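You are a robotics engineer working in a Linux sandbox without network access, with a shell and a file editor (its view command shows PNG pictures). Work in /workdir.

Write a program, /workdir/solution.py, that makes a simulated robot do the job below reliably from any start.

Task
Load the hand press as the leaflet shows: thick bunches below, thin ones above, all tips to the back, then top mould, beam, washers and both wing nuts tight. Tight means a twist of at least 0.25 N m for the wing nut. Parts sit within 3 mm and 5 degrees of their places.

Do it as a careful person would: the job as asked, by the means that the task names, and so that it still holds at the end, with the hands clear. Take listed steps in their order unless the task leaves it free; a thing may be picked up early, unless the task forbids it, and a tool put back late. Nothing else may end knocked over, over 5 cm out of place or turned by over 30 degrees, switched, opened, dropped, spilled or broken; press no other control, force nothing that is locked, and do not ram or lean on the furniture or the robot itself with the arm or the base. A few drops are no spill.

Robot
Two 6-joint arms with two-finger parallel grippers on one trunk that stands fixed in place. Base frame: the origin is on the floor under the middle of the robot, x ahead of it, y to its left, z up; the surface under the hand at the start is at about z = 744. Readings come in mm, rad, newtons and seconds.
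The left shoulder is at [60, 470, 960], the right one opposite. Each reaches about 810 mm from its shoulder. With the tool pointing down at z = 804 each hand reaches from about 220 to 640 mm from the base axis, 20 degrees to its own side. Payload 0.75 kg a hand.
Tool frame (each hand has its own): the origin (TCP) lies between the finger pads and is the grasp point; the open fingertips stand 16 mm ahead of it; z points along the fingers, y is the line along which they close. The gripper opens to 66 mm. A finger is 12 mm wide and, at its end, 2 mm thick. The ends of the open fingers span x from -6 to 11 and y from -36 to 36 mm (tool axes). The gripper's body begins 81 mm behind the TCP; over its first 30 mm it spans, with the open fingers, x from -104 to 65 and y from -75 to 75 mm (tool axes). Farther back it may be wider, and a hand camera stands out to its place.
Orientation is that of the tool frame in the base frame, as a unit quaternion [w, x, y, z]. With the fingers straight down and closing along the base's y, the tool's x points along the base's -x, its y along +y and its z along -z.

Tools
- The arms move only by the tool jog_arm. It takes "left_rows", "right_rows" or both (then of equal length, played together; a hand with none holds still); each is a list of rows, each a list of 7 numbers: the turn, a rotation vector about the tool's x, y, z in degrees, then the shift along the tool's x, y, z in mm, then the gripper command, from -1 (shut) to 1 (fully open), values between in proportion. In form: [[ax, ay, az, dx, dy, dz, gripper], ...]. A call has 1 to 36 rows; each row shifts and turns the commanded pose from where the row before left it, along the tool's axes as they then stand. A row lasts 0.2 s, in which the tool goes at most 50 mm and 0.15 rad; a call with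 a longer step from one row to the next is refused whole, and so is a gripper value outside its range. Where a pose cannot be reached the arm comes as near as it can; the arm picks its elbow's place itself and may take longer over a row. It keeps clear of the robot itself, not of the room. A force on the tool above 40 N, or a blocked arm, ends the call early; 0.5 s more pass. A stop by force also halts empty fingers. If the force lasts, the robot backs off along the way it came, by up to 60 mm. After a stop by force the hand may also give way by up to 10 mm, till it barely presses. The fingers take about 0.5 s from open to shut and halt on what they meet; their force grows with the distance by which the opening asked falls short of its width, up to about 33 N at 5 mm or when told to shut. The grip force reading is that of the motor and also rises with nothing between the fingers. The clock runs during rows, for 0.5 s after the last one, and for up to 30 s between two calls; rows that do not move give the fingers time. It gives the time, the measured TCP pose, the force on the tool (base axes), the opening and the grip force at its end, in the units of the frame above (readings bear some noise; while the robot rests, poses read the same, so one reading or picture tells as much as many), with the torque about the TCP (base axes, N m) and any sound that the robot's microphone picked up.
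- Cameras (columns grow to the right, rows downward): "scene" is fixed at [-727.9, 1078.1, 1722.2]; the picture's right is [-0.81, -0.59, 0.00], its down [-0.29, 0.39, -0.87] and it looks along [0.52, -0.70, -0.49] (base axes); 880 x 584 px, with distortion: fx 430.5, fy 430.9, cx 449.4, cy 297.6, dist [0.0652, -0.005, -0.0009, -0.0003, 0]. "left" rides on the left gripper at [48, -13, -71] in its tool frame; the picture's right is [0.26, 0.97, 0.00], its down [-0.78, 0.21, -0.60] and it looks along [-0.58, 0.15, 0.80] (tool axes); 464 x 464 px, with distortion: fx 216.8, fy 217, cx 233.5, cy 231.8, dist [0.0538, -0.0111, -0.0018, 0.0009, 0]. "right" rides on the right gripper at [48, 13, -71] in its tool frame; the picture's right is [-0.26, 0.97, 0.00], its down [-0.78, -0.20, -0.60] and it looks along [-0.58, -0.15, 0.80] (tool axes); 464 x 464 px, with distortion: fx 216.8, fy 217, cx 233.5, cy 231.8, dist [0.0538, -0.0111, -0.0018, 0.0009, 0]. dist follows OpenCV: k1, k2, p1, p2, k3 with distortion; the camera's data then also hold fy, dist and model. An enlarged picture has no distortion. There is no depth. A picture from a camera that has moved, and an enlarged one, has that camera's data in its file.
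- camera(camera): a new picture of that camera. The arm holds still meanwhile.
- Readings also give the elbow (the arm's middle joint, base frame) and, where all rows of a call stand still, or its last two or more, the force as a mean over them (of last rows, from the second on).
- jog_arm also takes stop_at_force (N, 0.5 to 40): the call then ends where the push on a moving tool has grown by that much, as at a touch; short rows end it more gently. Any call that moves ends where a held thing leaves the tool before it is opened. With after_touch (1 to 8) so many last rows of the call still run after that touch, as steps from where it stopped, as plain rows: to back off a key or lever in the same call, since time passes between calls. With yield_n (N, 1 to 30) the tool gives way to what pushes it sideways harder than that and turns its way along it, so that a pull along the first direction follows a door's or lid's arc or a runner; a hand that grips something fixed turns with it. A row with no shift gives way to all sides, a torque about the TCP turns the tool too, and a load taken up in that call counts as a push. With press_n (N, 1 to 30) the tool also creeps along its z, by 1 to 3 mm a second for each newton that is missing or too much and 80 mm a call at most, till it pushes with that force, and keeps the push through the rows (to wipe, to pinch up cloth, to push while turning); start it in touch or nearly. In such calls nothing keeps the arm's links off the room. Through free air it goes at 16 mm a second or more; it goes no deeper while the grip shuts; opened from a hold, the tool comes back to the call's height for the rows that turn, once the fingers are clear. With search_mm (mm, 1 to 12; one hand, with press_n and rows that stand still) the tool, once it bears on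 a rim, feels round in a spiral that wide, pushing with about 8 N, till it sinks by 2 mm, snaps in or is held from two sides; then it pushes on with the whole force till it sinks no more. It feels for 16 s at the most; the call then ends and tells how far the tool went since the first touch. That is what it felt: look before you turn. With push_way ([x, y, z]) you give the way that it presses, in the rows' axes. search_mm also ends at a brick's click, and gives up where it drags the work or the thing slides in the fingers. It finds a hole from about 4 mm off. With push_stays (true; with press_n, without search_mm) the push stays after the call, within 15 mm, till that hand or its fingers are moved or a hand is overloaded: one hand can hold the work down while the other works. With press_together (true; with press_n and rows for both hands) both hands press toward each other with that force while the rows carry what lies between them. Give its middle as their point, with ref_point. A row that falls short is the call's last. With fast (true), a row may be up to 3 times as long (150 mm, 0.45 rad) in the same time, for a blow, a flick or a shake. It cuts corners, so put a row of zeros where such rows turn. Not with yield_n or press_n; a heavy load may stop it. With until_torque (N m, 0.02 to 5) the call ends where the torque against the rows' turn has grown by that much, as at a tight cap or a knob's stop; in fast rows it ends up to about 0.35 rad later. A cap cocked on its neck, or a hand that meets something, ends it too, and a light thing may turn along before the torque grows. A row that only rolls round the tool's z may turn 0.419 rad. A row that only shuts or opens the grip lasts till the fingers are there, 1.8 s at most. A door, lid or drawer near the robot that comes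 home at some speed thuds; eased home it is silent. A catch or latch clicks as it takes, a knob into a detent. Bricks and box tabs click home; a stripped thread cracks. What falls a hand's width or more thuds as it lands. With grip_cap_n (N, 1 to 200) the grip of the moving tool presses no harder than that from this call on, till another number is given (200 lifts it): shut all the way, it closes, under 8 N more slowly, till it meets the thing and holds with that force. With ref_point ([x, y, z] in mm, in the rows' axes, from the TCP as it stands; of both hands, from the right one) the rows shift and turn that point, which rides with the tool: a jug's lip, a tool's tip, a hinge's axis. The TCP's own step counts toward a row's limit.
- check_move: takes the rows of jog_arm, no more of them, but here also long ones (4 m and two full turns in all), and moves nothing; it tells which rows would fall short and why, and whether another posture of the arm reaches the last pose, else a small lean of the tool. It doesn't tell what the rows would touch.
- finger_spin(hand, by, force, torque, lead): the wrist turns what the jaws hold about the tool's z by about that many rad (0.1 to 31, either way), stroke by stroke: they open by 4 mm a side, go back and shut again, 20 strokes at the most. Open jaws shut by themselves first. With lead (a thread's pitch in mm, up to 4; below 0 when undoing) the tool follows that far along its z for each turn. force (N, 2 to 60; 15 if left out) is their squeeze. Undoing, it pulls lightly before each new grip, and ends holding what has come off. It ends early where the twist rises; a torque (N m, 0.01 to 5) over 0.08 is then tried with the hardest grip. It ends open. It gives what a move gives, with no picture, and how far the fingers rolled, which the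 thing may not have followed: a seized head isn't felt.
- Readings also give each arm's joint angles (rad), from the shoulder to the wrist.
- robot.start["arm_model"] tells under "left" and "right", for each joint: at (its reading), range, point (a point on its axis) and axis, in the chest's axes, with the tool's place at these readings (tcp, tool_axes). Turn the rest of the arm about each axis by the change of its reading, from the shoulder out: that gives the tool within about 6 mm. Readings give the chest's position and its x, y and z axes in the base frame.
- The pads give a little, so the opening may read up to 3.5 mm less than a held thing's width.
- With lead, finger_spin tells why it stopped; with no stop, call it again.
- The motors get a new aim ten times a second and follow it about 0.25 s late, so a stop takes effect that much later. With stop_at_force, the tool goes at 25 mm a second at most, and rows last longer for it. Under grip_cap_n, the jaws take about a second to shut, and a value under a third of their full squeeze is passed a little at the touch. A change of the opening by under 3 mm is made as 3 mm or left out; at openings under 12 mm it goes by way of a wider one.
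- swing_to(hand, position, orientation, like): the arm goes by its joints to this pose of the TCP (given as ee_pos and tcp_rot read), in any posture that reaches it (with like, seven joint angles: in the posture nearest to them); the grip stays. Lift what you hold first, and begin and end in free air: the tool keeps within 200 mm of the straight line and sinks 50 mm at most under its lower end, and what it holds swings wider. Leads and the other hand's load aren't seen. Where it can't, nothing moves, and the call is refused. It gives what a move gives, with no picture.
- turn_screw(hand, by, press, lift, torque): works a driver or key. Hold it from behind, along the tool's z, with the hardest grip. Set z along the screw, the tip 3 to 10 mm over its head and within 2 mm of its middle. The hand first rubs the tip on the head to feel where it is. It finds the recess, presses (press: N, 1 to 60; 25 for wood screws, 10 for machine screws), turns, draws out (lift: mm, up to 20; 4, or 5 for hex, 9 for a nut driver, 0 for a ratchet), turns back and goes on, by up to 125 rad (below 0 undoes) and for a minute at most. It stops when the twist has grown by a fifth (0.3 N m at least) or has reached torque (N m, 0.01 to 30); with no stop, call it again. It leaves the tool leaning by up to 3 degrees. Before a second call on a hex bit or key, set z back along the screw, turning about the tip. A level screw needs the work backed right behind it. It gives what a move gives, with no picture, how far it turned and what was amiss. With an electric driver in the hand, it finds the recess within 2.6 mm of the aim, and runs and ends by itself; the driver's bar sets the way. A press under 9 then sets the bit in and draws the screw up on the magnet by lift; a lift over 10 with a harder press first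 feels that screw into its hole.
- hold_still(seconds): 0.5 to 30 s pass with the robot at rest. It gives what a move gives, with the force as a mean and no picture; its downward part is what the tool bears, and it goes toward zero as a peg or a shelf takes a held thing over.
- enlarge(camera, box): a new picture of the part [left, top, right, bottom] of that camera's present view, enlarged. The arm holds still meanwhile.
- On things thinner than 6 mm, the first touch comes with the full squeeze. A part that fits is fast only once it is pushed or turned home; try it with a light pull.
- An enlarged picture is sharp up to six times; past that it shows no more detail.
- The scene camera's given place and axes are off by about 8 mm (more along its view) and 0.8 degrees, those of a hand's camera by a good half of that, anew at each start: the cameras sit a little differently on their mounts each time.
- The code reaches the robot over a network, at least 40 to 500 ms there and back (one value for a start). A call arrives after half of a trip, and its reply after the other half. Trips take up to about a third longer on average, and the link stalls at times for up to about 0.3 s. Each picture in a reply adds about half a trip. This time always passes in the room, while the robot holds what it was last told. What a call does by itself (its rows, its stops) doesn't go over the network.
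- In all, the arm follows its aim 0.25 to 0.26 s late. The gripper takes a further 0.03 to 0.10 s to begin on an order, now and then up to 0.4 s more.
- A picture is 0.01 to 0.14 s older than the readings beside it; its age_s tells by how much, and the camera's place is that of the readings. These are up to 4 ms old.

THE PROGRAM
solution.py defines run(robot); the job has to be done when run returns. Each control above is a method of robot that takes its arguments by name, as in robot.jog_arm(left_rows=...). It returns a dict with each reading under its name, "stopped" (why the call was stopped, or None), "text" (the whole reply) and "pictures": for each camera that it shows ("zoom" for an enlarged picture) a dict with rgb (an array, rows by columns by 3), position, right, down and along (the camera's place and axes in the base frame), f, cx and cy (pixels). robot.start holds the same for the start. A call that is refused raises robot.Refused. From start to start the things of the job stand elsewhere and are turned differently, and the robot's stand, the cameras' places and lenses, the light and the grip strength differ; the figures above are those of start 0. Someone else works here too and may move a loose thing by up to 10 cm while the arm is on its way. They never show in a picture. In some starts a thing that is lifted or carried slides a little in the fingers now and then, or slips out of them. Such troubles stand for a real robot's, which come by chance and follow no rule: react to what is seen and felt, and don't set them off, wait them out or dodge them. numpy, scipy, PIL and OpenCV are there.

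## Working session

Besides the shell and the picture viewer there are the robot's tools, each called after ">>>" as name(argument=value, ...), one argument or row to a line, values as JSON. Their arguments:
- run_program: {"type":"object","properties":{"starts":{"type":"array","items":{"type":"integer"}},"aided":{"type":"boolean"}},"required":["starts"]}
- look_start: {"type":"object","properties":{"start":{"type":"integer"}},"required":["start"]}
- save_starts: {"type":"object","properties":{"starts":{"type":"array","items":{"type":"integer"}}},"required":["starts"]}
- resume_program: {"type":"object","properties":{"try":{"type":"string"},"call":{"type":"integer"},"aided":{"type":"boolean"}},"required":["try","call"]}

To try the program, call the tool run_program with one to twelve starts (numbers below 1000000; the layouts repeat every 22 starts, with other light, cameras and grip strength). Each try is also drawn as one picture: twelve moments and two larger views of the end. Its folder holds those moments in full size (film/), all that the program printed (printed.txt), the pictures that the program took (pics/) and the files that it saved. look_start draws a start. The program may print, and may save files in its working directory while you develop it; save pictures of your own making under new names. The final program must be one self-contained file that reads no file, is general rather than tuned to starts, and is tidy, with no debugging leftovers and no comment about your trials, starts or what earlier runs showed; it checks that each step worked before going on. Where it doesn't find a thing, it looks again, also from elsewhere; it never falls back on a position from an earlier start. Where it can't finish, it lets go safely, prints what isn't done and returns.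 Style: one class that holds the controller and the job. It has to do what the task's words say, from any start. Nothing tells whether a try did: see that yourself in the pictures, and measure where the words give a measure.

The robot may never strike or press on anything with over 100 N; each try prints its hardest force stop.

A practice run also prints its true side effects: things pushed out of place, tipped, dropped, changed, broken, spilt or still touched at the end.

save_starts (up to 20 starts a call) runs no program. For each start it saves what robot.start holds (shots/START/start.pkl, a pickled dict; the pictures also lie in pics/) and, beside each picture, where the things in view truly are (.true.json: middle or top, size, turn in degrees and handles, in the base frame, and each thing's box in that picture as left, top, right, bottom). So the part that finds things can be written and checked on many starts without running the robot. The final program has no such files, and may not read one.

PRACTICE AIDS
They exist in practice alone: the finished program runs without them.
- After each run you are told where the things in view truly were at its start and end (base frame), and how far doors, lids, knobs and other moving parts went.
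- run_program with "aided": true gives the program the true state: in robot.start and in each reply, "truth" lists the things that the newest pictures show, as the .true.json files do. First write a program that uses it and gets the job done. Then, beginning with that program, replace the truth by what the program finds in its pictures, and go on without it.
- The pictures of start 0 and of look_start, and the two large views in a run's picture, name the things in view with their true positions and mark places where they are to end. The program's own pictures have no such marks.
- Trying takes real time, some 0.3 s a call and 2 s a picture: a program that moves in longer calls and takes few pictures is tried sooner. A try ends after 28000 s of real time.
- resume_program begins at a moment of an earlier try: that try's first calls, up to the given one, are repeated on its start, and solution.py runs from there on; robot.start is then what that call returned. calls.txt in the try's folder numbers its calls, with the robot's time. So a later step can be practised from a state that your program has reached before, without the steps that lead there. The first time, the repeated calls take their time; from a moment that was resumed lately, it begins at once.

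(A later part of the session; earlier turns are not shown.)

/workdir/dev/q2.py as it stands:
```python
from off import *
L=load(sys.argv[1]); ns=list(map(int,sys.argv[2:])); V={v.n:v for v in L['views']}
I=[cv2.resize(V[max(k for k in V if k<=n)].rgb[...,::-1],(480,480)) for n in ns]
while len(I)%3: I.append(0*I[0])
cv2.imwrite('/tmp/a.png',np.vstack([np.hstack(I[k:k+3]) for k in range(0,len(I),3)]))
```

View /tmp/a.png

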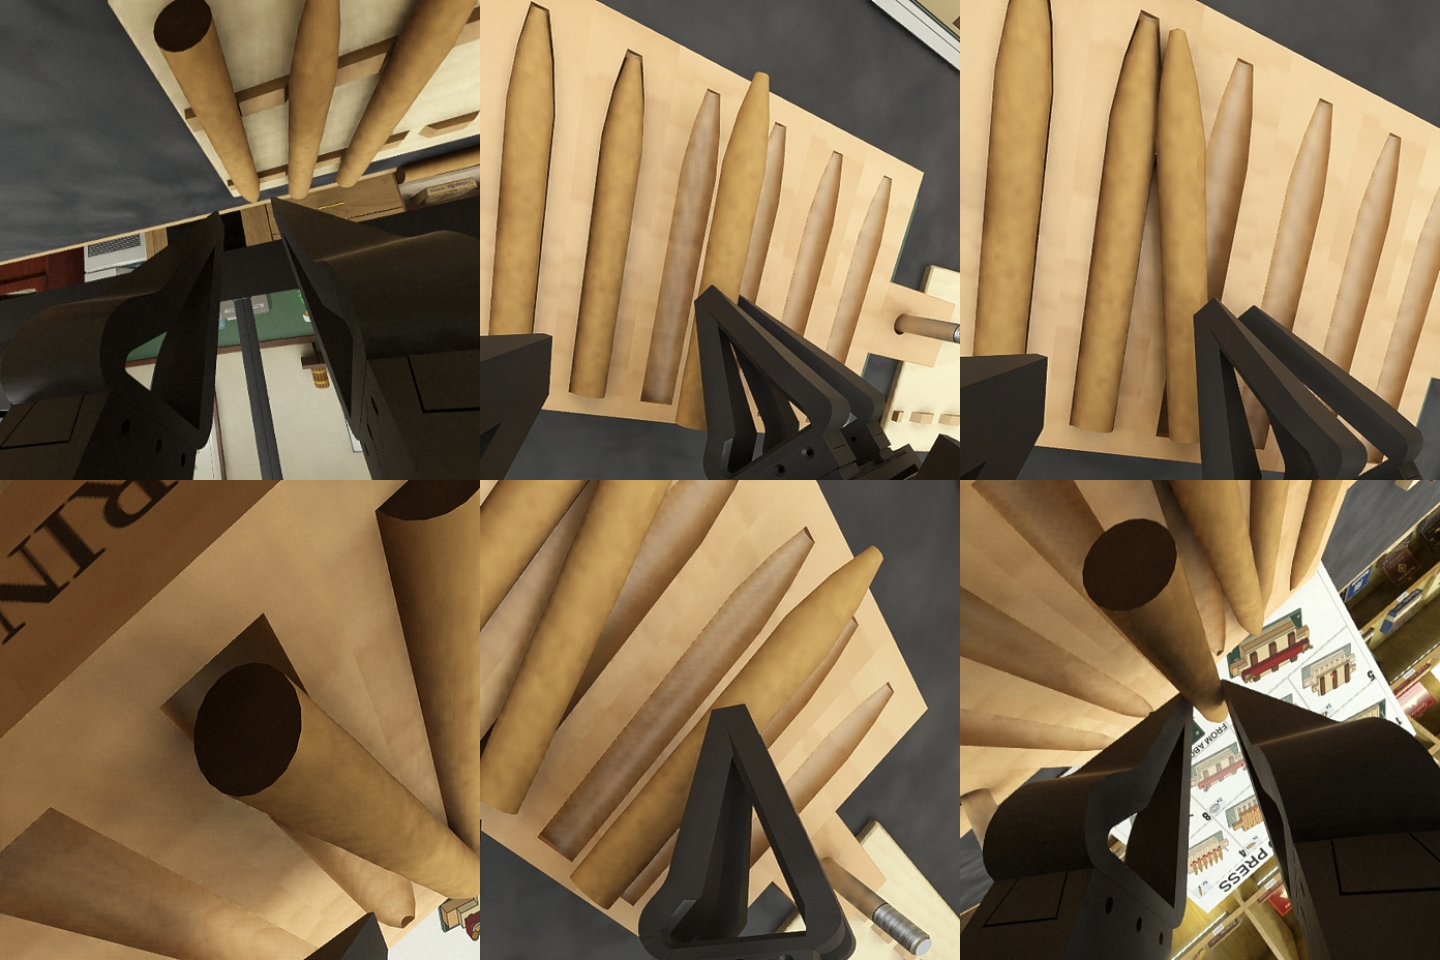

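```bash
cd /workdir/dev; cat parts/00_head.py parts/45_find.py parts/70_grasp.py
```

```text
"""Loads a cigar hand press with two camera-guided arms.

Lengths are in mm and angles in rad. A pose is a 4 x 4 matrix in the base frame.
"""
from collections import Counter
from functools import cache
from itertools import combinations, islice, product
from types import SimpleNamespace as Record

import cv2
import numpy as np
from scipy.linalg import block_diag
from scipy.sparse import coo_matrix
from scipy.sparse.csgraph import connected_components, dijkstra
from scipy.spatial import ConvexHull, QhullError
from scipy.spatial.transform import Rotation

HANDS = ("left", "right")
SIDE = {"left": 1, "right": -1}
OTHER = {"left": "right", "right": "left"}
X, Y, Z = np.eye(3)
DOWN = np.diag([-1.0, 1.0, -1.0])

# The arm: link lengths, and each joint's stiffness, sag per mm of lever, and friction band.
JOINTS = [0, 1, 3, 4, 5, 6]
UPPER_ARM = np.array([59.55, 0.0, 300.0])
FOREARM = 300.0
WRIST = 199.744
STIFFNESS = 1e3 * np.array([43, 265, 227, 78, 37, 10.4])
SAG = 1e-5 * np.array([0, 4.3, 3.1, 9, 2.7, 0])
SLACK = 1e-3 * np.array([1.8, 2.0, 6.8, 1.7, 2.7, 1.7])
SPARE = np.array([0.03, 0.004, 0.03, 0.03, 0.02, 0.03])
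ARM_WEIGHT = 15.0
SHOULDER_TORQUE = 10900.0
OPEN = 66.0
PICTURE = 464

# What is calibrated for each arm, with its likely size: joint offsets (6), the camera's shift
# and turn on its mount (6), and the shift and tilt of the arm's base (5).
ARM_SPREAD = np.array([0.02, 0.01, 0.01, 0.06, 0.03, 0.05] + [4.0] * 3 + [0.008] * 3
                      + [4.0] * 3 + [0.005] * 2)
VIEW_SPREAD = np.array([0.3] * 3 + [0.001] * 3)
RANGE_SPREAD = 0.012

ROUGH = (6, 6, 8, 0.005, 0.005, 0.03)
ASKEW = (5, 5, 5, 0.06, 0.06, 0.03)
THREADED = (1, 1, 5, 0.025, 0.025, 0.006)
PERCHED = (1.5, 1.5, 4, 0.15, 0.15, 0.2)

# The press and its parts, in their own axes: x from rod to rod, y to the back, z up from the foot.
LAYERS = ("middle mould", "press", "top mould", "beam")
FLAT = (*LAYERS, "leaflet", "board", "rack")
BUNCHES = ("thick bunch", "thin bunch")
SMALL = {"thin bunch": 6, "thick bunch": 6, "washer": 2, "wing nut": 2}
HOVER = 36.0
REGRASP = 14.0
CRAMP = 4.5
BITE = 2.0
BENCH = (625, 316)
REACH = ((120, -760), (900, 800))
HUBS = ((380, 0), (430, 330), (330, -80))
PATIENCE = 9
TOLERANCE = 3.0
USUAL_TABLE = 740.0
ROD_X = (-131.0, 131.0)
ROD_TOP = 131.0
ROD_STEP = 104.0
RODS = np.array([(x, 0, z) for x in ROD_X for z in np.arange(ROD_TOP - 5, 30, -6)])
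NUT_SEAT = 118.5
TIGHT = 0.95
LEAD = 1.5 / (2 * np.pi)
RIB_X = (-85.0, 0.0, 85.0)
GROOVE = 35.0
GROOVE_X = GROOVE * (np.arange(6) - 2.5)

# The leaflet's steps: what goes in, at which places along the press, and at what height.
STEPS = [("thick bunch", GROOVE_X, 35.5), ("middle mould", [0], 36), ("thin bunch", GROOVE_X, 61.5),
         ("top mould", [0], 62), ("beam", [0], 96), ("washer", ROD_X, 116), ("wing nut", ROD_X, 127.5)]

# Where the left hand looks round from; the right hand mirrors it. Place, heading, lean and roll.
SURVEY = [(430, 170, 1000, -25, 40, 165), (400, 200, 985, -30, 15, 95), (330, 330, 1000, -20, 0, 20),
          (380, 470, 985, 0, 15, -70), (480, 520, 1000, 0, 36, -165), (620, 450, 975, -10, 55, -150),
          (470, 330, 975, -70, 65, -160), (330, 380, 990, 40, 50, -120), (330, 400, 1000, -20, 30, 135),
          (540, 330, 1000, -10, 50, 160)]

# Forces and torques, a row each, that shake a part over the step below the rods' threads.
SHAKE = (np.sin(np.outer(np.linspace(0, 2 * np.pi, 36), (3, 2, 0, 0, 0, 4))) * (4, 4, 0, 0, 0, 350)
         - (0, 0, 3, 0, 0, 0))

PARKED = np.array([-0.1, -0.3, 2.0, 0, 1.3, 0])


    # ------------------------------------------------------------------ finding things

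    def top_view(self, views, places):
        """The colours of a grid of places in the views that are nearest to them."""
        tones, weights = 1e-6 * tone(MAT), 1e-6
        for view in views:
            pixels = self.project(view, places)
            weight = (sample(view.free, pixels, cv2.INTER_NEAREST)
                      * (300 / norm(places - view.pose[:3, 3])) ** 10)[..., None]
            tones, weights = tones + weight * tone(sample(view.rgb, pixels)), weights + weight
        return np.float32(np.exp(tones / weights) - 8)

    @staticmethod
    def match_patches(shape, places, colours, foot):
        """The pose at which a flat thing's coloured patches best match a top view."""
        step = places[0, 1, 0] - places[0, 0, 0]
        reach = int((np.hypot(*shape.patches[0][1:3]) + 20) / step)
        window = step * grid((-reach,) * 2, (reach + 1,) * 2, 1, 0)[..., :2]
        grey = colours.mean(2, keepdims=True)
        padded = cv2.copyMakeBorder(colours - 0.6 * grey, *[reach] * 4, cv2.BORDER_REPLICATE)
        padded += np.random.default_rng(0).normal(0, 4, padded.shape).astype(np.float32)
        found, upright = [], shape is SHAPES["leaflet"]
        for yaw in np.radians(np.arange(-120, -56, 4) if upright else np.arange(-180, 0, 4)):
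            local = window @ rot_z(yaw)[:2, :2]
            model, mask = np.full((*window.shape[:2], 3), MAT, np.float32), np.zeros(window.shape[:2], bool)
            for x, half_x, half_y, colour in shape.patches:
                outside = (np.abs(local - (x, 0)) - (half_x, half_y)).max(2)
                model += np.clip(0.5 - outside / step, 0, 1)[..., None] * (colour - model)
                mask |= outside < 16
            if upright:
                mask &= local[..., 1] < 0
            model -= 0.6 * model.mean(2, keepdims=True)
            scores = cv2.matchTemplate(padded, model, cv2.TM_CCOEFF_NORMED, mask=mask.astype(np.uint8))
            _, score, _, (column, row) = cv2.minMaxLoc(scores)
            found.append((score, frame([*places[row, column, :2], foot], rot_z(yaw))))
        return max(found, key=lambda f: f[0])[1]

    def ground(self, places, things, margin=0):
        """The height of the table, or of the highest of these things, at each place."""
        heights = np.full(places.shape[:-1], self.table)
        for thing in things:
            flat = inverse(level(thing.pose, 0))
            local = apply(flat, places)[..., :2]
            for body in placed(thing.shape.solids, flat @ thing.pose):
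                low, high = body.corners.min(0), body.corners.max(0)
                under = np.all((local > low[:2] - margin) & (local < high[:2] + margin), -1)
                heights[under] = np.maximum(heights[under], high[2])
        return heights

    def grounded(self, shape, pose):
        """The pose, raised out of the table if it has been measured too low."""
        return moved(pose, max(self.table - np.percentile(apply(pose, shape.skin)[:, 2], 5), 0) * Z)

    def resting(self, thing, pose, below):
        """The pose in which a thing comes to lie on the things below it."""
        flat, points = level(pose, self.table), thing.shape.skin
        rises = self.ground(apply(flat, points), below) - self.table - points[:, 2]
        faces = ConvexHull([*np.c_[points[:, :2], rises], -100 * Z]).equations
        face = max(faces[faces[:, 2] > 0.3], key=lambda face: face[3] / face[2])
        return flat @ frame(-face[3] / face[2] * Z, rot(np.cross(Z, face[:3]) * (1, thing.kind in LAYERS, 0)))

    def of_kind(self, *kinds):
        return [thing for thing in self.things if thing.kind in kinds]

    def on_bench(self, places, margin=0):
        """Which places lie over the bench to which the press is bolted."""
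        return np.all(np.abs(apply(inverse(self.press.pose), places)[..., :2]) + margin < BENCH, -1)

    def bench_grid(self, step, middle=np.zeros(3), span=np.inf):
        """A grid just over the bench, or over its part round a place."""
        corners = apply(self.press.pose, box(0, *BENCH, 1).corners)
        return grid(np.maximum(corners.min(0) - 30, middle - span), np.minimum(corners.max(0) + 30, middle + span),
                    step, self.table + 10)

    def find_flat(self, thing, views, places, foot=0.0):
        """Finds a large flat thing that lies this high over the table. What stands higher is painted out first."""
        others = [other for other in self.of_kind(*FLAT) if other is not thing]
        colours = self.top_view(views, places + foot * Z)
        colours[self.ground(places, others, 4) > self.table + foot + 1] = MAT
        pose = self.match_patches(thing.shape, places, colours, self.table + foot)
        return self.best_fit(thing, [pose], views, leeway(ROUGH), 20)

    def find_fallen(self, thing, views, places):
        """The pose of a large flat thing that may lie on others or lean on them. A mould may seem a groove off."""
        others = [other for other in self.things if other is not thing]
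        stack = self.ground(self.press.middle[None], [other for other in self.of_kind(*LAYERS) if other.done])[0]

        def best_near(poses):
            rests = [self.resting(thing, pose, below)
                     for pose in poses for below in (others, set(others) - {self.press})]
            poses += [self.best_fit(thing, [pose], self.nearest_views(views, pose[:3, 3]), 1.5 * leeway(ASKEW), 20).pose
                      for pose in rests]
            return max(poses, key=lambda pose: self.fit(thing, pose, views, leeway(ROUGH) / 9, [1]).merit)

        best = best_near([self.find_flat(thing, views, places + 12 * Z, foot).pose
                          for foot in (0, 20, stack - self.table)])
        return best_near([best @ frame(along * X) for along in (0, -GROOVE, GROOVE)])

    @staticmethod
    def spots(shape, places, colours, open_, count):
        """The level poses at which a top view best shows a blot of a small thing's size and tint."""
        step, (radius, half) = places[0, 1, 0] - places[0, 0, 0], shape.spot
        reach, tint = int((half + 10) / step), tone(colours) @ np.float32(shape.tint)
        window = step * grid((-reach,) * 2, (reach + 1,) * 2, 1, 0)[..., :2]
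        yaws, scores = np.radians(np.arange(0, 180, 5 if half > radius else 180)), []
        for yaw in yaws:
            local = window @ rot_z(yaw)[:2, :2]
            outside = norm(np.maximum(np.abs(local) - (0, half - radius), 0)) - radius
            quarters = [np.all(local * signs >= 0, 2) for signs in product((1, -1), repeat=2)]
            parts = [(quarter & (outside < -1), quarter & (outside > 1) & (outside < 8)) for quarter in quarters]
            contrasts = [cv2.filter2D(tint, -1, inner / inner.sum() - ring / ring.sum()) for inner, ring in parts]
            scores.append((np.mean(contrasts, 0) + np.min(contrasts, 0)) / 2)
        best, turn, found = np.max(scores, 0) * open_, yaws[np.argmax(scores, 0)], []
        while len(found) < count and best.max() > 0.15:
            cell = np.unravel_index(best.argmax(), best.shape)
            pose = frame(places[cell], rot_z(turn[cell]))
            found.append((best[cell], pose))
            best[np.all(np.abs(apply(inverse(pose), places)[..., :2]) < (1.7 * radius, half + 10), 2)] = 0
        return found

    def nearest_views(self, views, place, count=5):
        """The views that show a place largest."""
        showing = [view for view in views
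                   if sample(view.free, self.project(view, [[place]]), cv2.INTER_NEAREST).any()]
        return sorted(showing, key=lambda view: norm(view.pose[:3, 3] - place) / view.focal[0])[:count]

    def likeness(self, thing, pose, views):
        """How well, from 0 to 1, the colour that views show at a pose suits a thing."""
        points = apply(pose, 0.8 * thing.shape.skin + 0.2 * thing.shape.middle)
        pixels = [self.project(view, [points]) for view in views]
        colours = [sample(view.rgb, at)[sample(view.free, at) > 0] for view, at in zip(views, pixels)]
        return alike(tone(np.vstack([*colours, MAT])).mean(0), thing.shape)

    def find_small(self, thing, views, places, count, overhang=-6):
        """Fits of a small thing to its likeliest spots that no other thing takes up, the best first.

        With an overhang, the thing may lean on what it lies on or jut out that far from it.
        The bench's rim looks like a bunch, but for going on beyond its ends.
        """
        shape, fits, others = thing.shape, [], [other for other in self.things if other is not thing]
        below = [other for other in others if other.kind in shape.lies_on]
        beside = [other for other in others if other not in below]
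        places = np.dstack([places[..., :2], self.ground(places, below, overhang) + 9])
        colours = self.top_view(views, places)
        open_ = (self.on_bench(places) * (self.ground(places, beside, shape.spot[0] - 4) == self.table)
                 * cv2.dilate(alike(tone(colours), shape), np.ones((9, 9))))
        thing.screens = self.obstacles([thing, *self.of_kind("rack", "board")])
        for score, spot in self.spots(shape, places, colours, open_, count + 12):
            near, heights = self.nearest_views(views, spot[:3, 3]), self.ground(apply(spot, shape.skin), below)
            if not near or sum(fit.worth > min(0.24, 0.25 * score) for fit in fits) >= count:
                continue
            spot = level(spot, np.minimum(heights, np.median(heights) + 12).mean())
            guesses = list(spot @ shape.rests)
            if overhang > 0 and thing.kind in BUNCHES:
                guesses = [self.resting(thing, guess @ frame(along * Y), below)
                           for guess in guesses for along in (-15, 0, 15)]
            if overhang > 0 and thing.kind == "wing nut" and len(fits) < 2:
                foot = np.r_[spot[:2, 3], self.ground(spot[None, :3, 3], below)]
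                guesses += self.tumbled(thing, foot, near[:3])
            fit = self.best_fit(thing, guesses, near, leeway(shape.loose, spot))
            own, *beyond = (self.likeness(thing, fit.pose @ frame(along * Y), near) for along in (0, -125, 125))
            fit.worth = (score * fit.share * fit.met / len(shape.edges) / len(near)
                         * (own - 0.4 * sum(beyond) * (thing.kind in BUNCHES) * ~self.on_bench(spot[:3, 3], 45)))
            fit.pose = self.grounded(shape, fit.pose)
            fits = self.distinct(thing, sorted([*fits, fit], key=lambda fit: -fit.worth))
        return fits

    def tumbled(self, thing, place, views):
        """The likeliest poses of a small thing that may lie any way up on a place."""
        poses = [frame(place + up * Z, turn) @ frame(-thing.shape.middle)
                 for up in (10, 18) for turn in Rotation.random(160, up).as_matrix()]
        for count in (12, 4):
            fits = [self.best_fit(thing, [pose], views, leeway(thing.shape.loose)) for pose in poses]
            poses = [fit.pose for fit in sorted(fits, key=lambda fit: -fit.met)[:count]]
        return poses

    def distinct(self, thing, fits):
        """The fits that are neither another known thing nor the same as an earlier fit."""
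        taken, kept = [other.middle for other in self.of_kind(*SMALL) if other is not thing], []
        for fit in fits:
            if all(distance(thing.shape.solids[0], apply(inverse(fit.pose), place))[0] > 3 for place in taken):
                taken.append(apply(fit.pose, thing.shape.middle))
                kept.append(fit)
        return kept

    # ------------------------------------------------------------------ planning grasps

    def strain(self, hand, q):
        """How awkward postures are: near a joint's limit, stretched out, or with a straight wrist."""
        low, high = self.arms[hand].limits.T
        margins = np.c_[q - low, high - q, q[:, 2] - 0.36, np.abs(q[:, 4]) - 0.15] - 0.01
        strain = np.sum(20 * np.exp(-margins / 0.06), 1) + 4 * np.maximum(1.1 - q[:, 2], 0) ** 2
        return np.where(margins.min(1) > 0, strain, np.inf)

    def ill_fated(self, tools):
        """A cost for poses of the tool that are like those at which this step has gone wrong."""
        return sum(12 * np.exp(-np.sum(((tools - tool) * (2, 2, 2, 1 / 70)) ** 2, (-2, -1))) for tool in self.mishaps)

    def overload(self, hand, tools, weight, place):
        """By how much (N mm) the shoulder falls short of raising a weight at a place, from each pose of the tool."""
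        shoulder = self.arms[hand].shoulder[:2]
        return (ARM_WEIGHT * norm((tools @ (0, 0, -150, 1))[..., :2] - shoulder) + weight * norm(place[:2] - shoulder)
                - SHOULDER_TORQUE)

    def on_rods(self, shape, pose, within=5):
        """Whether a thing at this pose has a rod in or under a hole."""
        holes = apply(inverse(self.press.pose) @ pose, shape.holes)
        return np.any(norm(np.abs(holes[:, :2]) - (ROD_X[1], 0)) < within)

    def threaded(self, thing):
        """Whether a thing hangs on the rods by all its holes."""
        holes = apply(inverse(self.press.pose) @ thing.pose, thing.shape.holes)
        return len(holes) and np.all((norm(np.abs(holes[:, :2]) - (ROD_X[1], 0)) < 4) & (holes[:, 2] < ROD_TOP - 0.5))

    def station(self, shape, pose, goal=False, cost=0.0, slant=0.0):
        """A pose of a thing, with the cost of coming down on it by each hand, hold, twin and wrist bend."""
        rise = max(HOVER, self.on_rods(shape, pose) * (self.table + ROD_TOP + 15 - pose[2, 3]))
        poses = pose @ (turns(Z, range(0, 360, 10)) if goal and len(shape.holes) == 1 else shape.twins)
        tools, drop = poses @ np.array([hold.pose for hold in shape.holds])[:, None], goal * shape.drop
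        tools = slanted(tools, slant)
        upright = (tools[..., 2, 2] < -0.3) & (np.abs(tools[..., 2, 1]) < 0.65)
        costs, tools = np.full((2, *upright.shape, 2), np.inf), tools[upright]
        for (h, hand), (f, flex) in product(enumerate(HANDS), enumerate((1, -1))) if len(tools) else ():
            q, over = (self.solve_all(hand, frame(up * Z) @ tools, flex) for up in (min(drop, 6), rise))
            stretch = 30 * (1 + goal) * np.exp((0.5 + 0.04 * shape.weight - np.minimum(q, over)[:, 2]) / 0.11)
            stretch += 0.03 * np.maximum(self.overload(hand, tools, shape.weight, pose[:3, 3]), 0)
            total = (stretch + np.maximum(self.strain(hand, q), self.strain(hand, over))
                     + 20 * tools[:, 2, 1] ** 2 + self.ill_fated(tools))
            costs[h, ..., f][upright] = np.where(np.abs(over - q).max(1) < 1.2, total, np.inf)
        costs += np.array([hold.cost if hold.firm or not goal else np.inf for hold in shape.holds])[:, None, None]
        return Record(poses=poses, slant=slant, goal=goal, rise=rise, drop=drop, ways={},
                      costs=cost + CRAMP + costs.reshape(2 * len(shape.holds), -1))

    def check_way(self, shape, station, grip, option, obstacles):
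        """Adds to the cost of one way down to a station what its lack of room comes to."""
        hand, hold = HANDS[grip // len(shape.holds)], shape.holds[grip % len(shape.holds)]
        pose, flex = station.poses[option // 2], (1, -1)[option % 2]
        tool, wide = slanted(pose @ hold.pose, station.slant), hold.wide + 30 * abs(station.slant)
        over, room = self.solve(hand, moved(tool, station.rise * Z), flex), -np.inf
        for drop in range(0, station.drop + 1, 2):
            q = self.solve(hand, moved(tool, (drop + hold.sink) * Z), flex)
            if q is not None:
                room = self.arm_room(hand, q, wide, obstacles)
                if room > 0.5 or room < drop - station.drop - 2:
                    break
        if room > -BITE and q is not None:
            room = min(room, *(self.arm_room(hand, k, wide, obstacles) for k in ((q + over) / 2, over)))
        station.costs[grip, option] += 6 / (room + BITE) + 0.3 * drop - CRAMP if room > -BITE else np.inf
        station.ways[grip, option] = Record(hand=hand, hold=hold, pose=pose, over=over, drop=drop, wide=wide,
                                            rise=station.rise, slant=station.slant, goal=station.goal)

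    def cheapest(self, thing, stations, limit):
        """The first pick and put of the cheapest chain of moves from the first station to the last."""
        obstacles, last = self.obstacles([thing]), len(stations) - 1
        least = np.array([station.costs.min(1) for station in stations])
        while True:
            spent, legs = np.r_[0, np.full(last, np.inf)], [[] for _ in stations]
            for _ in range(3):
                holding = spent[:, None] + least
                arriving = holding.min(0) + least + REGRASP
                grips, origins = arriving.argmin(1), holding.argmin(0)
                legs = [legs[origins[grip]] + [(origins[grip], grip), (k, grip)]
                        if arriving[k, grip] < spent[k] else legs[k] for k, grip in enumerate(grips)]
                spent = np.minimum(spent, arriving.min(1))
            if spent[last] > limit:
                return None
            steps = [(k, grip, stations[k].costs[grip].argmin()) for k, grip in legs[last]]
            if all((grip, option) in stations[k].ways for k, grip, option in steps):
                pick, put = (stations[k].ways[grip, option] for k, grip, option in steps[:2])
                return Record(pick=pick, put=put, cost=spent[last])
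            for k, grip, option in steps:
                if (grip, option) not in stations[k].ways:
                    self.check_way(thing.shape, stations[k], grip, option, obstacles)
                    least[k, grip] = stations[k].costs[grip].min()

    def resting_places(self, thing):
        """Stations for laying a thing down to take it anew: in free grooves, on the top mould and on the bench."""
        shape, obstacles, stations = thing.shape, self.obstacles([thing]), []
        if thing.kind in BUNCHES and not self.middle.done:
            others = self.obstacles([thing, self.middle])
            poses = [self.middle.pose @ frame((x, 0, 31)) @ turn for x in GROOVE_X for turn in turns(Z, (0, 180))]
            stations = [self.station(shape, pose) for pose in poses
                        if self.clearance(apply(pose, shape.skin), others) > 5]
        if thing.kind == "beam":
            stations = [self.station(shape, self.top.pose @ frame((x, -55, 34))) for x in (-20, 0, 20)]
        outline, places = shape.skin[::1 + len(shape.skin) // 300], self.bench_grid(20).reshape(-1, 3)[:, :2]
        places = np.vstack([thing.pose[:2, 3], places[self.on_bench(np.c_[places, 0 * places[:, 0]], 40)]])
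        yaws = [0] if thing.kind == "washer" else range(0, 360, 30)
        tilts = [tilt for tilt in shape.tilts if np.cos(tilt) > thing.pose[2, 2] - 0.3]
        for hub, tilt, yaw in product((thing.pose[:2, 3], *HUBS), tilts, yaws):
            turn = self.press.pose[:3, :3] @ rot_z(np.radians(yaw)) @ rot_x(tilt)
            height = self.table - (shape.skin @ turn[2]).min()
            poses = (frame((*place, height), turn) for place in places[np.argsort(norm(places - hub))[:80]])
            free = (pose for pose in poses if self.clearance(apply(pose, outline), obstacles, 15) > 14
                    and self.on_bench(apply(pose, outline), 10).all())
            stations += [self.station(shape, pose, cost=2) for pose in islice(free, 1)]
        return stations

    def plan(self, thing, goal):
        """The next pick and put that bring a thing towards a goal, by way of resting places if need be.

        A small thing that cannot well be taken squarely is taken at a slant, and turns as the fingers shut.
        """
        start, end = self.station(thing.shape, thing.pose), self.station(thing.shape, goal, True)
        if move := self.cheapest(thing, [start, end], 3 * REGRASP):
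            return move
        onward = [*self.resting_places(thing), end]
        move = self.cheapest(thing, [start, *onward], 25 * REGRASP)
        if thing.kind in SMALL and not (move and move.cost < 5 * REGRASP):
            for slant in (0.2, -0.2, 0.4, -0.4, 0.6, -0.6):
                start = self.station(thing.shape, thing.pose, cost=15 + 20 * abs(slant), slant=slant)
                move = self.cheapest(thing, [start, *onward], move.cost if move else 25 * REGRASP) or move
        return move
```

```bash
cd /workdir/dev; ./lg 061_start89 | awk '/MARK 16/{f=1} f' | head -90
```

```text
[620] MARK 16
[626] inspect washer 1.0 52 [0.03 0.04 1.21] 52.69
[626] plan left 38.22 False [7.1 0 12.77] [369.6 379 751.7 0 3.5 -0.6]
[629] hover 0.79 23 [-0.08 -0.03 -0.44] [13.99 0.13]
[632] at grasp [0.45 0.32 -0.01 0 0 0]
[633] shut 28.7 33.2
[639] at put 0 [0.9 -1.5 4.2 -4.7 -7.1 -1.3] [14.49 -0.01]
[646] inspect washer 1.0 72 [-0.46 -0.79 -0.32] 44.93
[646] plan right 18.16 True [8.86 0 10.68] [389.5 -7.8 734.9 146.2 -1.3 -1.1]
[649] hover 1.0 34 [0.26 0.29 -0.38] [35.11 0.03]
[652] at grasp [0.28 1.15 3.77 0 0 -0]
[653] shut 26.7 33.3
[659] hold 0.8 43 [5.5 -0.1 5.1 -27.4 23.6 -25.2]
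[661] over [0.5 -0.2 3.3 1.8 -6.2 -4.2]
[662] lower 127.0 [0.8 1.3 129.4 7.1 -5.3 -1.1] [2.7, 0.8, 4.5]
[663] lower 121.0 [2.2 2.2 129.3 15.7 -12.5 -4] [-4.6, -3.9, 7.3]
[664] shaken
[664] at put 0 [7.6 -17.1 0.7 -8.1 11.1 -20.1] [32.87 -2.37]
[668] SEAT washer 0.24 14 1.36 [0.4 0 0.8 24.9 27 -0]
[668] TROUBLE the washer is not in its place
[675] inspect washer 0.5 16 [2.51 -2.82 -1.71] 47.08
[682] inspect washer 0.99 77 [0.26 -0.06 0.01] 54.02
[682] plan right 21.17 True [-2.94 0 15.58] [577 -100.2 850.9 0 -4.1 0.6]
[686] hover 1.0 38 [-0.56 0.09 -0.63] [-41.83 -0.23]
[689] at grasp [1.23 -1.04 0.19 0.01 0 -0.01]
[690] shut 26.7 33.0
[692] STOPPED stopped in row 18 (right hand): the held thing left the tool
[692] ODD {'heard': 'thud, thud'}
[692] TROUBLE stopped in row 18 (right hand): the held thing left the tool
[702] inspect washer 0.31 5 [-8.77 3.59 -9.11] 37.49
[709] inspect washer 1.0 70 [0.02 -0.31 0] 48.4
[709] TROUBLE no hand can bring the washer to its place
[714] inspect washer 1.0 71 [0.22 0.21 -0.01] 49.37
[714] TROUBLE no hand can bring the washer to its place
[720] inspect washer 1.0 70 [0.01 -0.07 -0.27] 48.25
[720] TROUBLE no hand can bring the washer to its place
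[727] inspect washer 1.0 60 [-0.14 -0.01 0.41] 37.83
[727] TROUBLE no hand can bring the washer to its place
[731] inspect washer 1.0 72 [-0.23 0.19 -0.47] 27.67
[731] TROUBLE no hand can bring the washer to its place
[735] inspect washer 1.0 71 [-0.46 -0.54 0.36] 15.27
[735] TROUBLE no hand can bring the washer to its place
[739] inspect washer 1.0 61 [0.24 0.11 -0.84] 0.36
[739] TROUBLE no hand can bring the washer to its place
[743] inspect washer 1.0 79 [-0.27 -0.5 -0.31] 22.56
[743] TROUBLE no hand can bring the washer to its place
```

```bash
cd /workdir/dev; cat parts/75_handle.py; cat parts/20_view.py
```

```text
    # ------------------------------------------------------------------ handling things

    def looseness(self, thing):
        """How far a thing may be from the pose that it is taken to have."""
        askew = thing.kind in LAYERS and thing.pose[2, 3] > self.table + 3
        return leeway(ASKEW if askew else thing.shape.loose, thing.pose)

    def refit(self, thing, views, poses=None, spread=None):
        """The fit of a thing at or near the pose that it is taken to have.

        A bunch's outline is faint on the middle mould and like that of an empty groove, so its colour counts too.
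        """
        for view in views:
            self.anchor(view)
        thing.screens = self.obstacles([thing, *self.of_kind("rack", "board")])
        fit = self.best_fit(thing, [thing.pose] if poses is None else poses, views,
                            self.looseness(thing) if spread is None else spread)
        if thing.kind in BUNCHES:
            faint = self.ground(fit.pose[None, :3, 3], [self.middle])[0] > self.table
            fit.share += 0.13 * faint - 0.6 * max(0.5 - self.likeness(thing, fit.pose, views), 0)
        return fit

    def close_up(self, hand, thing, side=Z, near=None):
        """An enlarged picture of a thing from close by."""
        self.face(hand, thing, 120, side, near)
        return self.zoom(hand, apply(thing.pose, thing.shape.skin), 14)

    def close_ups(self, hand, thing, near):
        """Pictures of a thing from close by: from two sides unless it is large and lies flat."""
        if thing.kind in LAYERS and thing.pose[2, 2] > 0.999:
            return [self.close_up(hand, thing, Z, near)]
        across = thing.pose[:3, 1] if thing.kind in BUNCHES else self.arms[hand].shoulder - thing.middle + Y
        across = unit(np.cross(across, Z))
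        across *= np.sign(across @ (self.arms[hand].shoulder - thing.middle))
        first = self.close_up(hand, thing, Z - 0.45 * across, near)
        return [first, self.close_up(hand, thing, unit(first.pose[:3, 3] - thing.middle) + 0.9 * across, near)]

    def measure(self, thing, views):
        """The best fit of a thing in any of the ways in which it may lie or hang near where it is taken to be."""
        flat, others = level(thing.pose, thing.pose[2, 3]), [other for other in self.things if other is not thing]
        if thing.kind in LAYERS and self.on_rods(thing.shape, flat):
            perches = [flat, *(level(flat, self.table + z) for z in range(36, 140, 12))]
            return self.refit(thing, views, perches, leeway(THREADED, flat))
        guesses = [flat]
        if thing.kind in BUNCHES:
            guesses = [flat @ frame(along * Y) @ turn for along in (0, -16, 16) for turn in turns(Z, (0, 180))]
        if thing is self.middle:
            guesses += [self.resting(thing, flat @ frame(along * X), others) for along in (-GROOVE, GROOVE)]
        if thing is self.beam:
            guesses = [self.resting(thing, flat @ frame(across * Y), others) for across in (0, -18, 18)]
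        fits = [self.refit(thing, views, [thing.pose, *guesses])]
        if thing is self.beam and fits[0].share < 0.8:
            fits.append(self.best_fit(Thing("beam on its side", None), guesses, views, leeway(thing.shape.loose)))
            fits[-1].pose = fits[-1].pose @ ON_SIDE
        for rod in (self.press.pose @ frame(x * X) for x in ROD_X if len(thing.shape.holes) == 1):
            if norm((rod - flat)[:2, 3]) < 30:
                perches = [rod @ moved(turn, z * Z) @ frame(-3 * tilt * Y, rot_x(tilt))
                           for z, tilt in ((119, 0), (127, 0), (129, 0.5), (129, 0.9), (129, 1.3))
                           for turn in turns(Z, range(0, 360, 30))]
                fits.append(self.best_fit(thing, perches, views, leeway(PERCHED)))
        return max(fits, key=lambda fit: fit.merit)

    def inspect(self, hand, thing, near=None):
        """Measures a thing from close by, after seeking it if it is not where it was. Gives the views."""
        missed, views, mould = [], [], "mould" in thing.kind
        while len(missed) < 4:
            if missed:
                self.seek(hand, thing, missed, views)
            views = self.close_ups(hand, thing, near)
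            fit = self.measure(thing, views)
            self.say('inspect', thing.kind, fit.share, fit.met, gap(thing.pose, fit.pose)[:3], np.degrees(np.arccos(np.prod([unit(v.pose[:3, 3] - thing.middle) for v in views], 0).sum().clip(-1, 1))))  #DBG
            share = 0.58 - 0.04 * len(missed) if thing.kind in BUNCHES else 0.74 if mould else 0.62
            if self.convincing(thing, fit, 0.27 * len(views), share):
                thing.pose = (self.right_way_round(thing, fit.pose, views) if mould
                              else self.grounded(thing.shape, fit.pose))
                return views
            missed.append(thing.pose[:3, 3])
        raise Trouble(f"the {thing.kind} is nowhere to be seen")

    @staticmethod
    def convincing(thing, fit, part, share=0.62):
        """Whether a fit meets that part of all a thing's edges, and that share of those in view."""
        return fit.share > share and fit.met > part * len(thing.shape.edges)

    def seek(self, hand, thing, missed, views):
        """Looks for a thing, first round where it was and then all over, but not where it has been missed."""
        if len(missed) == 1:
            self.face(hand, thing, 230)
            views, span = [*views, self.look(hand)], 170 + thing.shape.size
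        else:
            views, span = views + self.look_round(), np.inf
        if thing.kind in FLAT:
            thing.pose = self.find_fallen(thing, views, self.bench_grid(5, thing.middle, span))
            return
        fits = [fit for overhang in (-6, 40)
                for fit in self.find_small(thing, views, self.bench_grid(2, thing.middle, span), 1, overhang)
                if fit.worth > 0.08 and all(norm(fit.pose[:3, 3] - place) > 10 for place in missed[1:])]
        if fits:
            thing.pose = max(fits, key=lambda fit: fit.worth).pose

    def grasp(self, thing, way, views):
        hand, hold, arm = way.hand, way.hold, self.arms[way.hand]
        arm.way, thing.pose = way, way.pose
        self.set_grip(hand, way.wide, 1)
        self.travel(hand, way.over)
        view = self.look(hand)
        spread = self.looseness(thing) / 2
        fit = self.fit(thing, thing.pose, [view], spread)
        self.say('hover', fit.share, fit.met, gap(thing.pose, fit.pose)[:3], np.degrees(np.arcsin(self.tool(hand)[2, :2])))  #DBG
        if not self.convincing(thing, fit, 0.06, 0.45):
            raise Trouble(f"the {thing.kind} has moved")
        thing.pose = self.fit(thing, fit.pose, [*views, view], spread).pose
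        grasp = slanted(thing.pose @ hold.pose, way.slant)
        way.pose = grasp @ inverse(hold.pose)
        self.settle(hand, moved(grasp, (way.rise - 4) * Z), 5, 12, 2)
        self.settle(hand, moved(grasp, 16 * unit(Z - grasp[2, 1] * grasp[:3, 1])), 1.5, 4)
        self.settle(hand, moved(grasp, hold.sink * Z), 1.2, 1, 3)
        if hold.sink:
            self.glide(hand, grasp, 3, free=False)
        self.say('at grasp', gap(grasp, self.tool(hand)))  #DBG
        self.set_grip(hand, 0, 1, grip_cap_n=thing.shape.squeeze)
        self.say('shut', self.opening(hand), self.reading[hand + '_grasp_force'])  #DBG
        if abs(self.opening(hand) - hold.width + 1) > 3.5:
            raise Trouble(f"the fingers missed the {thing.kind}")
        arm.held, arm.load, arm.width = thing, thing.shape.weight, self.opening(hand)
        thing.matt = thing.kind in BUNCHES
        arm.hold = moved(inverse(hold.pose), (inverse(self.tool(hand)) @ grasp)[:3, 3] * (1, 0, 1))

    def tow(self, hand, most):
        """Draws a grasped thing over the table towards the shoulder, by at most that much, as far as there is room."""
        thing = self.arms[hand].held
        inward, obstacles = unit((self.arms[hand].shoulder - thing.middle) * (1, 1, 0)), self.obstacles([thing])
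        steps = leading(self.clearance(apply(thing.pose, thing.shape.skin) + length * inward, obstacles) > 5
                        for length in np.arange(4, most + 4, 4))
        goal = moved(self.tool(hand), 4 * steps * inward)
        if steps:
            self.say('tow', 4 * steps) #DBG
            self.glide(hand, moved(goal, 3 * Z), 4, free=False)
        return goal

    def heave(self, way):
        """Lifts a thing that has just been grasped. What is too heavy at that reach is first drawn nearer."""
        hand, thing = way.hand, self.arms[way.hand].held
        excess = self.overload(hand, self.tool(hand), thing.shape.weight, thing.middle)
        self.glide(hand, moved(self.tow(hand, excess / (ARM_WEIGHT + thing.shape.weight)), way.rise * Z), 8)
        self.check_hold(hand)

    def check_hold(self, hand):
        if abs(self.opening(hand) - self.arms[hand].width) > 2.7:
            raise Trouble(f"the {self.arms[hand].held.kind} has slipped")

    def feel_hold(self, hand):
        """Measures where a hand holds its thing, which may have slid in the fingers."""
        arm, thing = self.arms[hand], self.arms[hand].held
        views = [self.zoom(eye, apply(thing.pose, thing.shape.skin), 18) for eye in HANDS]
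        self.check_hold(hand)
        tool = self.tool(hand)
        fit = self.refit(thing, views, spread=lever(thing.pose[:3, 3] - tool[:3, 3]) @ leeway(thing.shape.slide, tool))
        self.say('hold', fit.share, fit.met, mm(gap(arm.hold, inverse(tool) @ fit.pose)))  #DBG
        thing.pose, arm.hold = fit.pose, inverse(tool) @ fit.pose
        if thing.kind not in BUNCHES and (fit.share < 0.5 or norm(rotvec(arm.hold @ arm.way.hold.pose)) > 0.4):
            raise Trouble(f"the {thing.kind} has turned in the fingers")

    def lower(self, way, height, step=5.0, forward=0.0):
        """Takes a held thing to a height on its rods, and tells how far it has stayed above that."""
        arm, goal = self.arms[way.hand], level(way.pose, self.table + height)
        goal = moved(goal, -forward * self.press.pose[:3, 1])
        self.glide(way.hand, goal @ inverse(arm.hold), step, free=False, rest=1)
        self.say('lower', height, mm(gap(level(way.pose, self.table), arm.held.pose)), self.reading[way.hand + '_wrist_force'])  #DBG
        return arm.held.pose[2, 3] - goal[2, 3]

    def watch(self, hand):
        """Turns the other hand's camera on a held thing, from the side that the holding hand cannot judge."""
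        thing, other, across = self.arms[hand].held, OTHER[hand], self.tool(hand)[:3, 1]
        across = across * np.sign(across @ (self.arms[other].shoulder - thing.middle))
        self.face(other, thing, 170, across + (1 if thing.kind in BUNCHES else 0.6) * Z)

    def sinks_on(self, way):
        """Lowers a held thing onto the rods' tips, and tells whether its holes have gone over them.

        What has missed one of two rods swings round the other.
        """
        thing, short = self.arms[way.hand].held, self.lower(way, ROD_TOP - 4, 2)
        if thing.kind == "wing nut":
            self.feel_hold(way.hand)
            self.say('tip', mm(gap(level(way.pose, self.table + ROD_TOP), thing.pose)))  #DBG
            return thing.pose[2, 3] < self.table + ROD_TOP - 1.3
        if short > 2.5 and self.lower(way, ROD_TOP - 7, 2) > 3.5:
            return False
        if thing.kind == "washer":
            return True
        self.lower(way, ROD_STEP + 5, 4)
        return abs(gap(way.pose, thing.pose)[5]) < 0.02

    def find_rods(self, way):
        """Brings the holes of a held thing over the rods and sets them lightly on the tips."""
        hand, arm, thing = way.hand, self.arms[way.hand], self.arms[way.hand].held
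        top = level(way.pose, self.table + ROD_TOP)
        self.watch(hand)
        for attempt in range(10):
            self.feel_hold(hand)
            aside = rot_z(2.4 * attempt) @ X * (attempt > 3)
            self.settle(hand, moved(top, aside + 7 * Z) @ inverse(arm.hold), 3, 10, 1)
            self.settle(hand, moved(top, aside + 3 * Z) @ inverse(arm.hold), 0.6, 1.5, 8)
            self.say('over', mm(gap(top, thing.pose)))  #DBG
            if self.sinks_on(way):
                return
            self.settle(hand, moved(top, 8 * Z) @ inverse(arm.hold), 1.5, 3)
        raise Trouble(f"the {thing.kind} does not go onto the rods")

    def slide_down(self, way):
        """Slides a held thing down the rods, and shakes it where it catches.

        A mould is drawn to the front on the way, so that it clears the bunches' blunt ends.
        """
        thing, seat = self.arms[way.hand].held, way.pose[2, 3] - self.table
        stages = [(ROD_STEP + 5, 0), (ROD_STEP - 8.5 + way.drop, 0), (seat + 16, 0),
                  (seat - 2.5 + way.drop, 2.5 * ("mould" in thing.kind))]
        for height, forward in stages if thing.kind in LAYERS else [(seat + 5, 0)]:
            for attempt in range(5):
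                if thing.pose[2, 3] < self.table + height + 1 or self.lower(way, height, 4, forward) < 4.5:
                    break
                self.bear(way.hand, SHAKE * (1 + attempt / 4))
                self.say('shaken')  #DBG

    def lay_in(self, way):
        """Lowers a bunch into its groove, blunt end first, and draws that end up to the groove's."""
        hand, arm = way.hand, self.arms[way.hand]
        self.watch(hand)
        self.feel_hold(hand)
        side, back = self.press.pose[:3, :2].T
        tool = moved(way.pose @ inverse(arm.hold), way.drop * Z, 0.05 * side)
        self.settle(hand, moved(tool, 3 * back + 9 * Z), 1.5, 4)
        self.settle(hand, moved(tool, 3 * back), 1.2, 1, 3)
        self.glide(hand, moved(tool, -2.5 * back), 2, free=False, rest=1)

    def put(self, way):
        hand, arm, thing = way.hand, self.arms[way.hand], self.arms[way.hand].held
        self.travel(hand, way.over)
        if not way.goal:
            self.settle(hand, moved(way.pose @ inverse(arm.hold), 8 * Z), 2, 4)
            self.settle(hand, way.pose @ inverse(arm.hold), 2, 1.2, 2)
        elif thing.kind in BUNCHES:
            self.lay_in(way)
        elif thing.kind == "wing nut":
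            self.start_nut(way)
        else:
            self.find_rods(way)
            self.slide_down(way)
        self.release(way)

    def release(self, way):
        arm = self.arms[way.hand]
        self.say('at put', way.drop, mm(gap(way.pose, arm.held.pose)), np.degrees(np.arcsin(self.tool(way.hand)[2, :2])))  #DBG
        arm.held.pose, arm.held, arm.load = way.pose, None, 0.0
        self.set_grip(way.hand, way.wide, 1, grip_cap_n=200)
        self.glide(way.hand, moved(self.tool(way.hand), (HOVER - 8 - way.drop) * Z), 12)

    def let_go(self, hand):
        """Lays back whatever a hand still holds, unless it is on the rods, and lifts the hand clear."""
        arm, thing = self.arms[hand], self.arms[hand].held
        if thing:
            near = self.on_rods(thing.shape, thing.pose, 12)
            caught = near and thing.pose[2, 3] < self.table + ROD_TOP - 1.3
            if self.still_holds(hand) and not caught:
                if near:
                    self.lift(hand)
                self.park(OTHER[hand])
                return self.put(arm.way)
            arm.held, arm.load = None, 0.0
            if not caught:
                below = self.ground(thing.middle[None], [other for other in self.things if other is not thing])
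                thing.pose = moved(thing.pose, (below - apply(thing.pose, thing.shape.skin)[:, 2].min()) * Z)
        if arm.grip < 23:
            self.set_grip(hand, min(self.opening(hand) + 14, OPEN), 1, grip_cap_n=200)
            self.lift(hand)
    # ------------------------------------------------------------------ pictures

    @staticmethod
    def stated_pose(picture):
        axes = np.column_stack([picture["right"], picture["down"], picture["along"]])
        return frame(picture["position"], Rotation.from_matrix(axes).as_matrix())

    @staticmethod
    def optics(picture):
        return Record(focal=np.array([picture["f"], picture.get("fy", picture["f"])]),
                      centre=np.array([picture["cx"], picture["cy"]]) - 0.5,
                      dist=np.array(picture.get("dist", np.zeros(5)), float))

    def make_view(self, hand, picture):
        """A picture together with the joint readings and the true camera pose that go with it."""
        arm = self.arms[hand]
        pose, points, axes = self.chain(hand, arm.q)
        slopes = np.vstack([np.cross(axes, pose[:3, 3] - points).T, 200 * axes.T])
        drift = gap(pose, self.stated_pose(picture) @ inverse(arm.mount)) * np.repeat([1, 200], 3)
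        q = arm.q + np.linalg.solve(slopes.T @ slopes + 900 * np.eye(6), slopes.T @ drift)
        view = Record(hand=hand, q=q, rgb=np.ascontiguousarray(picture["rgb"], np.uint8),
                      opening=self.opening(hand), pose=self.tool_at(hand, q) @ self.mount(hand),
                      blockers=[PLATFORM, *self.arm_solids(OTHER[hand])], **vars(self.optics(picture)))
        return self.prepare(view)

    def prepare(self, view):
        view.blur = max(1.0, np.sqrt(view.focal[0] / 400))
        view.light = cv2.GaussianBlur((view.rgb / np.float32(255)) ** 2, (0, 0), 0.8 * view.blur)
        view.free, view.play = self.past_fingers(view), np.zeros(6)
        return view

    def look(self, hand):
        return self.make_view(hand, self.call("camera", camera=hand)["pictures"][hand])


    def lens(self, hand):
        """A hand's camera as it stands now, without a picture."""
        return Record(**vars(self.arms[hand].lens), pose=self.tool(hand) @ self.mount(hand))

    def zoom(self, hand, points, margin):
        """An enlarged picture that holds these points with a margin."""
        pixels = self.project(self.lens(hand), np.vstack([points + margin * way for way in (X, -X, Y, -Y, Z, -Z)]))
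        low, high = pixels.min(0), pixels.max(0)
        size = max((high - low).max(), PICTURE / 6)
        if size > 0.8 * PICTURE:
            return self.look(hand)
        corner = np.clip((low + high - size) / 2, 0, PICTURE - size)
        reply = self.call("enlarge", camera=hand, box=[int(v) for v in (*corner, *(corner + size))])
        return self.make_view(hand, reply["pictures"]["zoom"])

    @staticmethod
    def project(view, points):
        """The pixels at which points show. Those behind the camera land far outside."""
        local = (np.asarray(points, float) - view.pose[:3, 3]) @ view.pose[:3, :3]
        flat = local[..., :2] / np.maximum(local[..., 2:], 0.05 * norm(local)[..., None] + 1e-6)
        return PressLoader.distort(view, flat) * view.focal + view.centre

    @staticmethod
    def distort(view, flat):
        k1, k2, p1, p2, _ = view.dist
        x, y = np.moveaxis(np.clip(flat, -1.5, 1.5), -1, 0)
        r2 = np.minimum(x * x + y * y, 2.5)
        return flat * (1 + k1 * r2 + k2 * r2 * r2)[..., None] + np.stack(
            [2 * p1 * x * y + p2 * (r2 + 2 * x * x), 2 * p2 * x * y + p1 * (r2 + 2 * y * y)], -1)

    def undistort(self, view, pixels):
        flat = seen = (np.asarray(pixels, float) - view.centre) / view.focal
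        for _ in range(6):
            flat = flat + seen - self.distort(view, flat)
        return flat

    def rays(self, view, pixels):
        flat = self.undistort(view, pixels)
        return unit(flat @ view.pose[:3, :2].T + view.pose[:3, 2])

    def outline(self, view, points):
        """The outline of a convex solid in a view."""
        return cv2.convexHull(np.round(self.project(view, points)).astype(np.int32))

    def past_fingers(self, view):
        """The mask of the pixels that the hand's own fingers leave free."""
        free = np.ones(view.rgb.shape[:2], np.uint8)
        for finger in self.hand_solids(view.pose @ inverse(self.mount(view.hand)), view.opening)[:2]:
            cv2.fillConvexPoly(free, self.outline(view, finger.corners), 0)
        return cv2.erode(free, np.ones((5, 5), np.uint8), iterations=1 + round(2 * view.blur ** 2),
                         borderValue=0)
```

```bash
cd /workdir/dev; ./py q2.py 061_start89 649 658 659 660 661 667 668 686 709; grep -n "def washer" -A22 parts/07_shapes.py; sed -n '650,665p;688,693p' ../runs/061_start89/calls.txt | cut -c1-150
```

```text
650 1434.2 s jog_arm
651 1435.4 s jog_arm
652 1436.4 s jog_arm
653 1437.4 s jog_arm
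654 1439.0 s jog_arm
655 1444.6 s jog_arm
656 1451.3 s jog_arm
657 1452.3 s jog_arm
658 1452.4 s enlarge
659 1452.6 s enlarge
660 1453.8 s jog_arm
661 1454.8 s jog_arm
662 1456.4 s jog_arm
663 1457.8 s jog_arm
664 1465.6 s jog_arm
665 1467.1 s jog_arm
688 1526.1 s jog_arm
689 1527.2 s jog_arm
690 1528.2 s jog_arm
691 1529.8 s jog_arm
692 1534.8 s jog_arm
693 1535.8 s jog_arm
```

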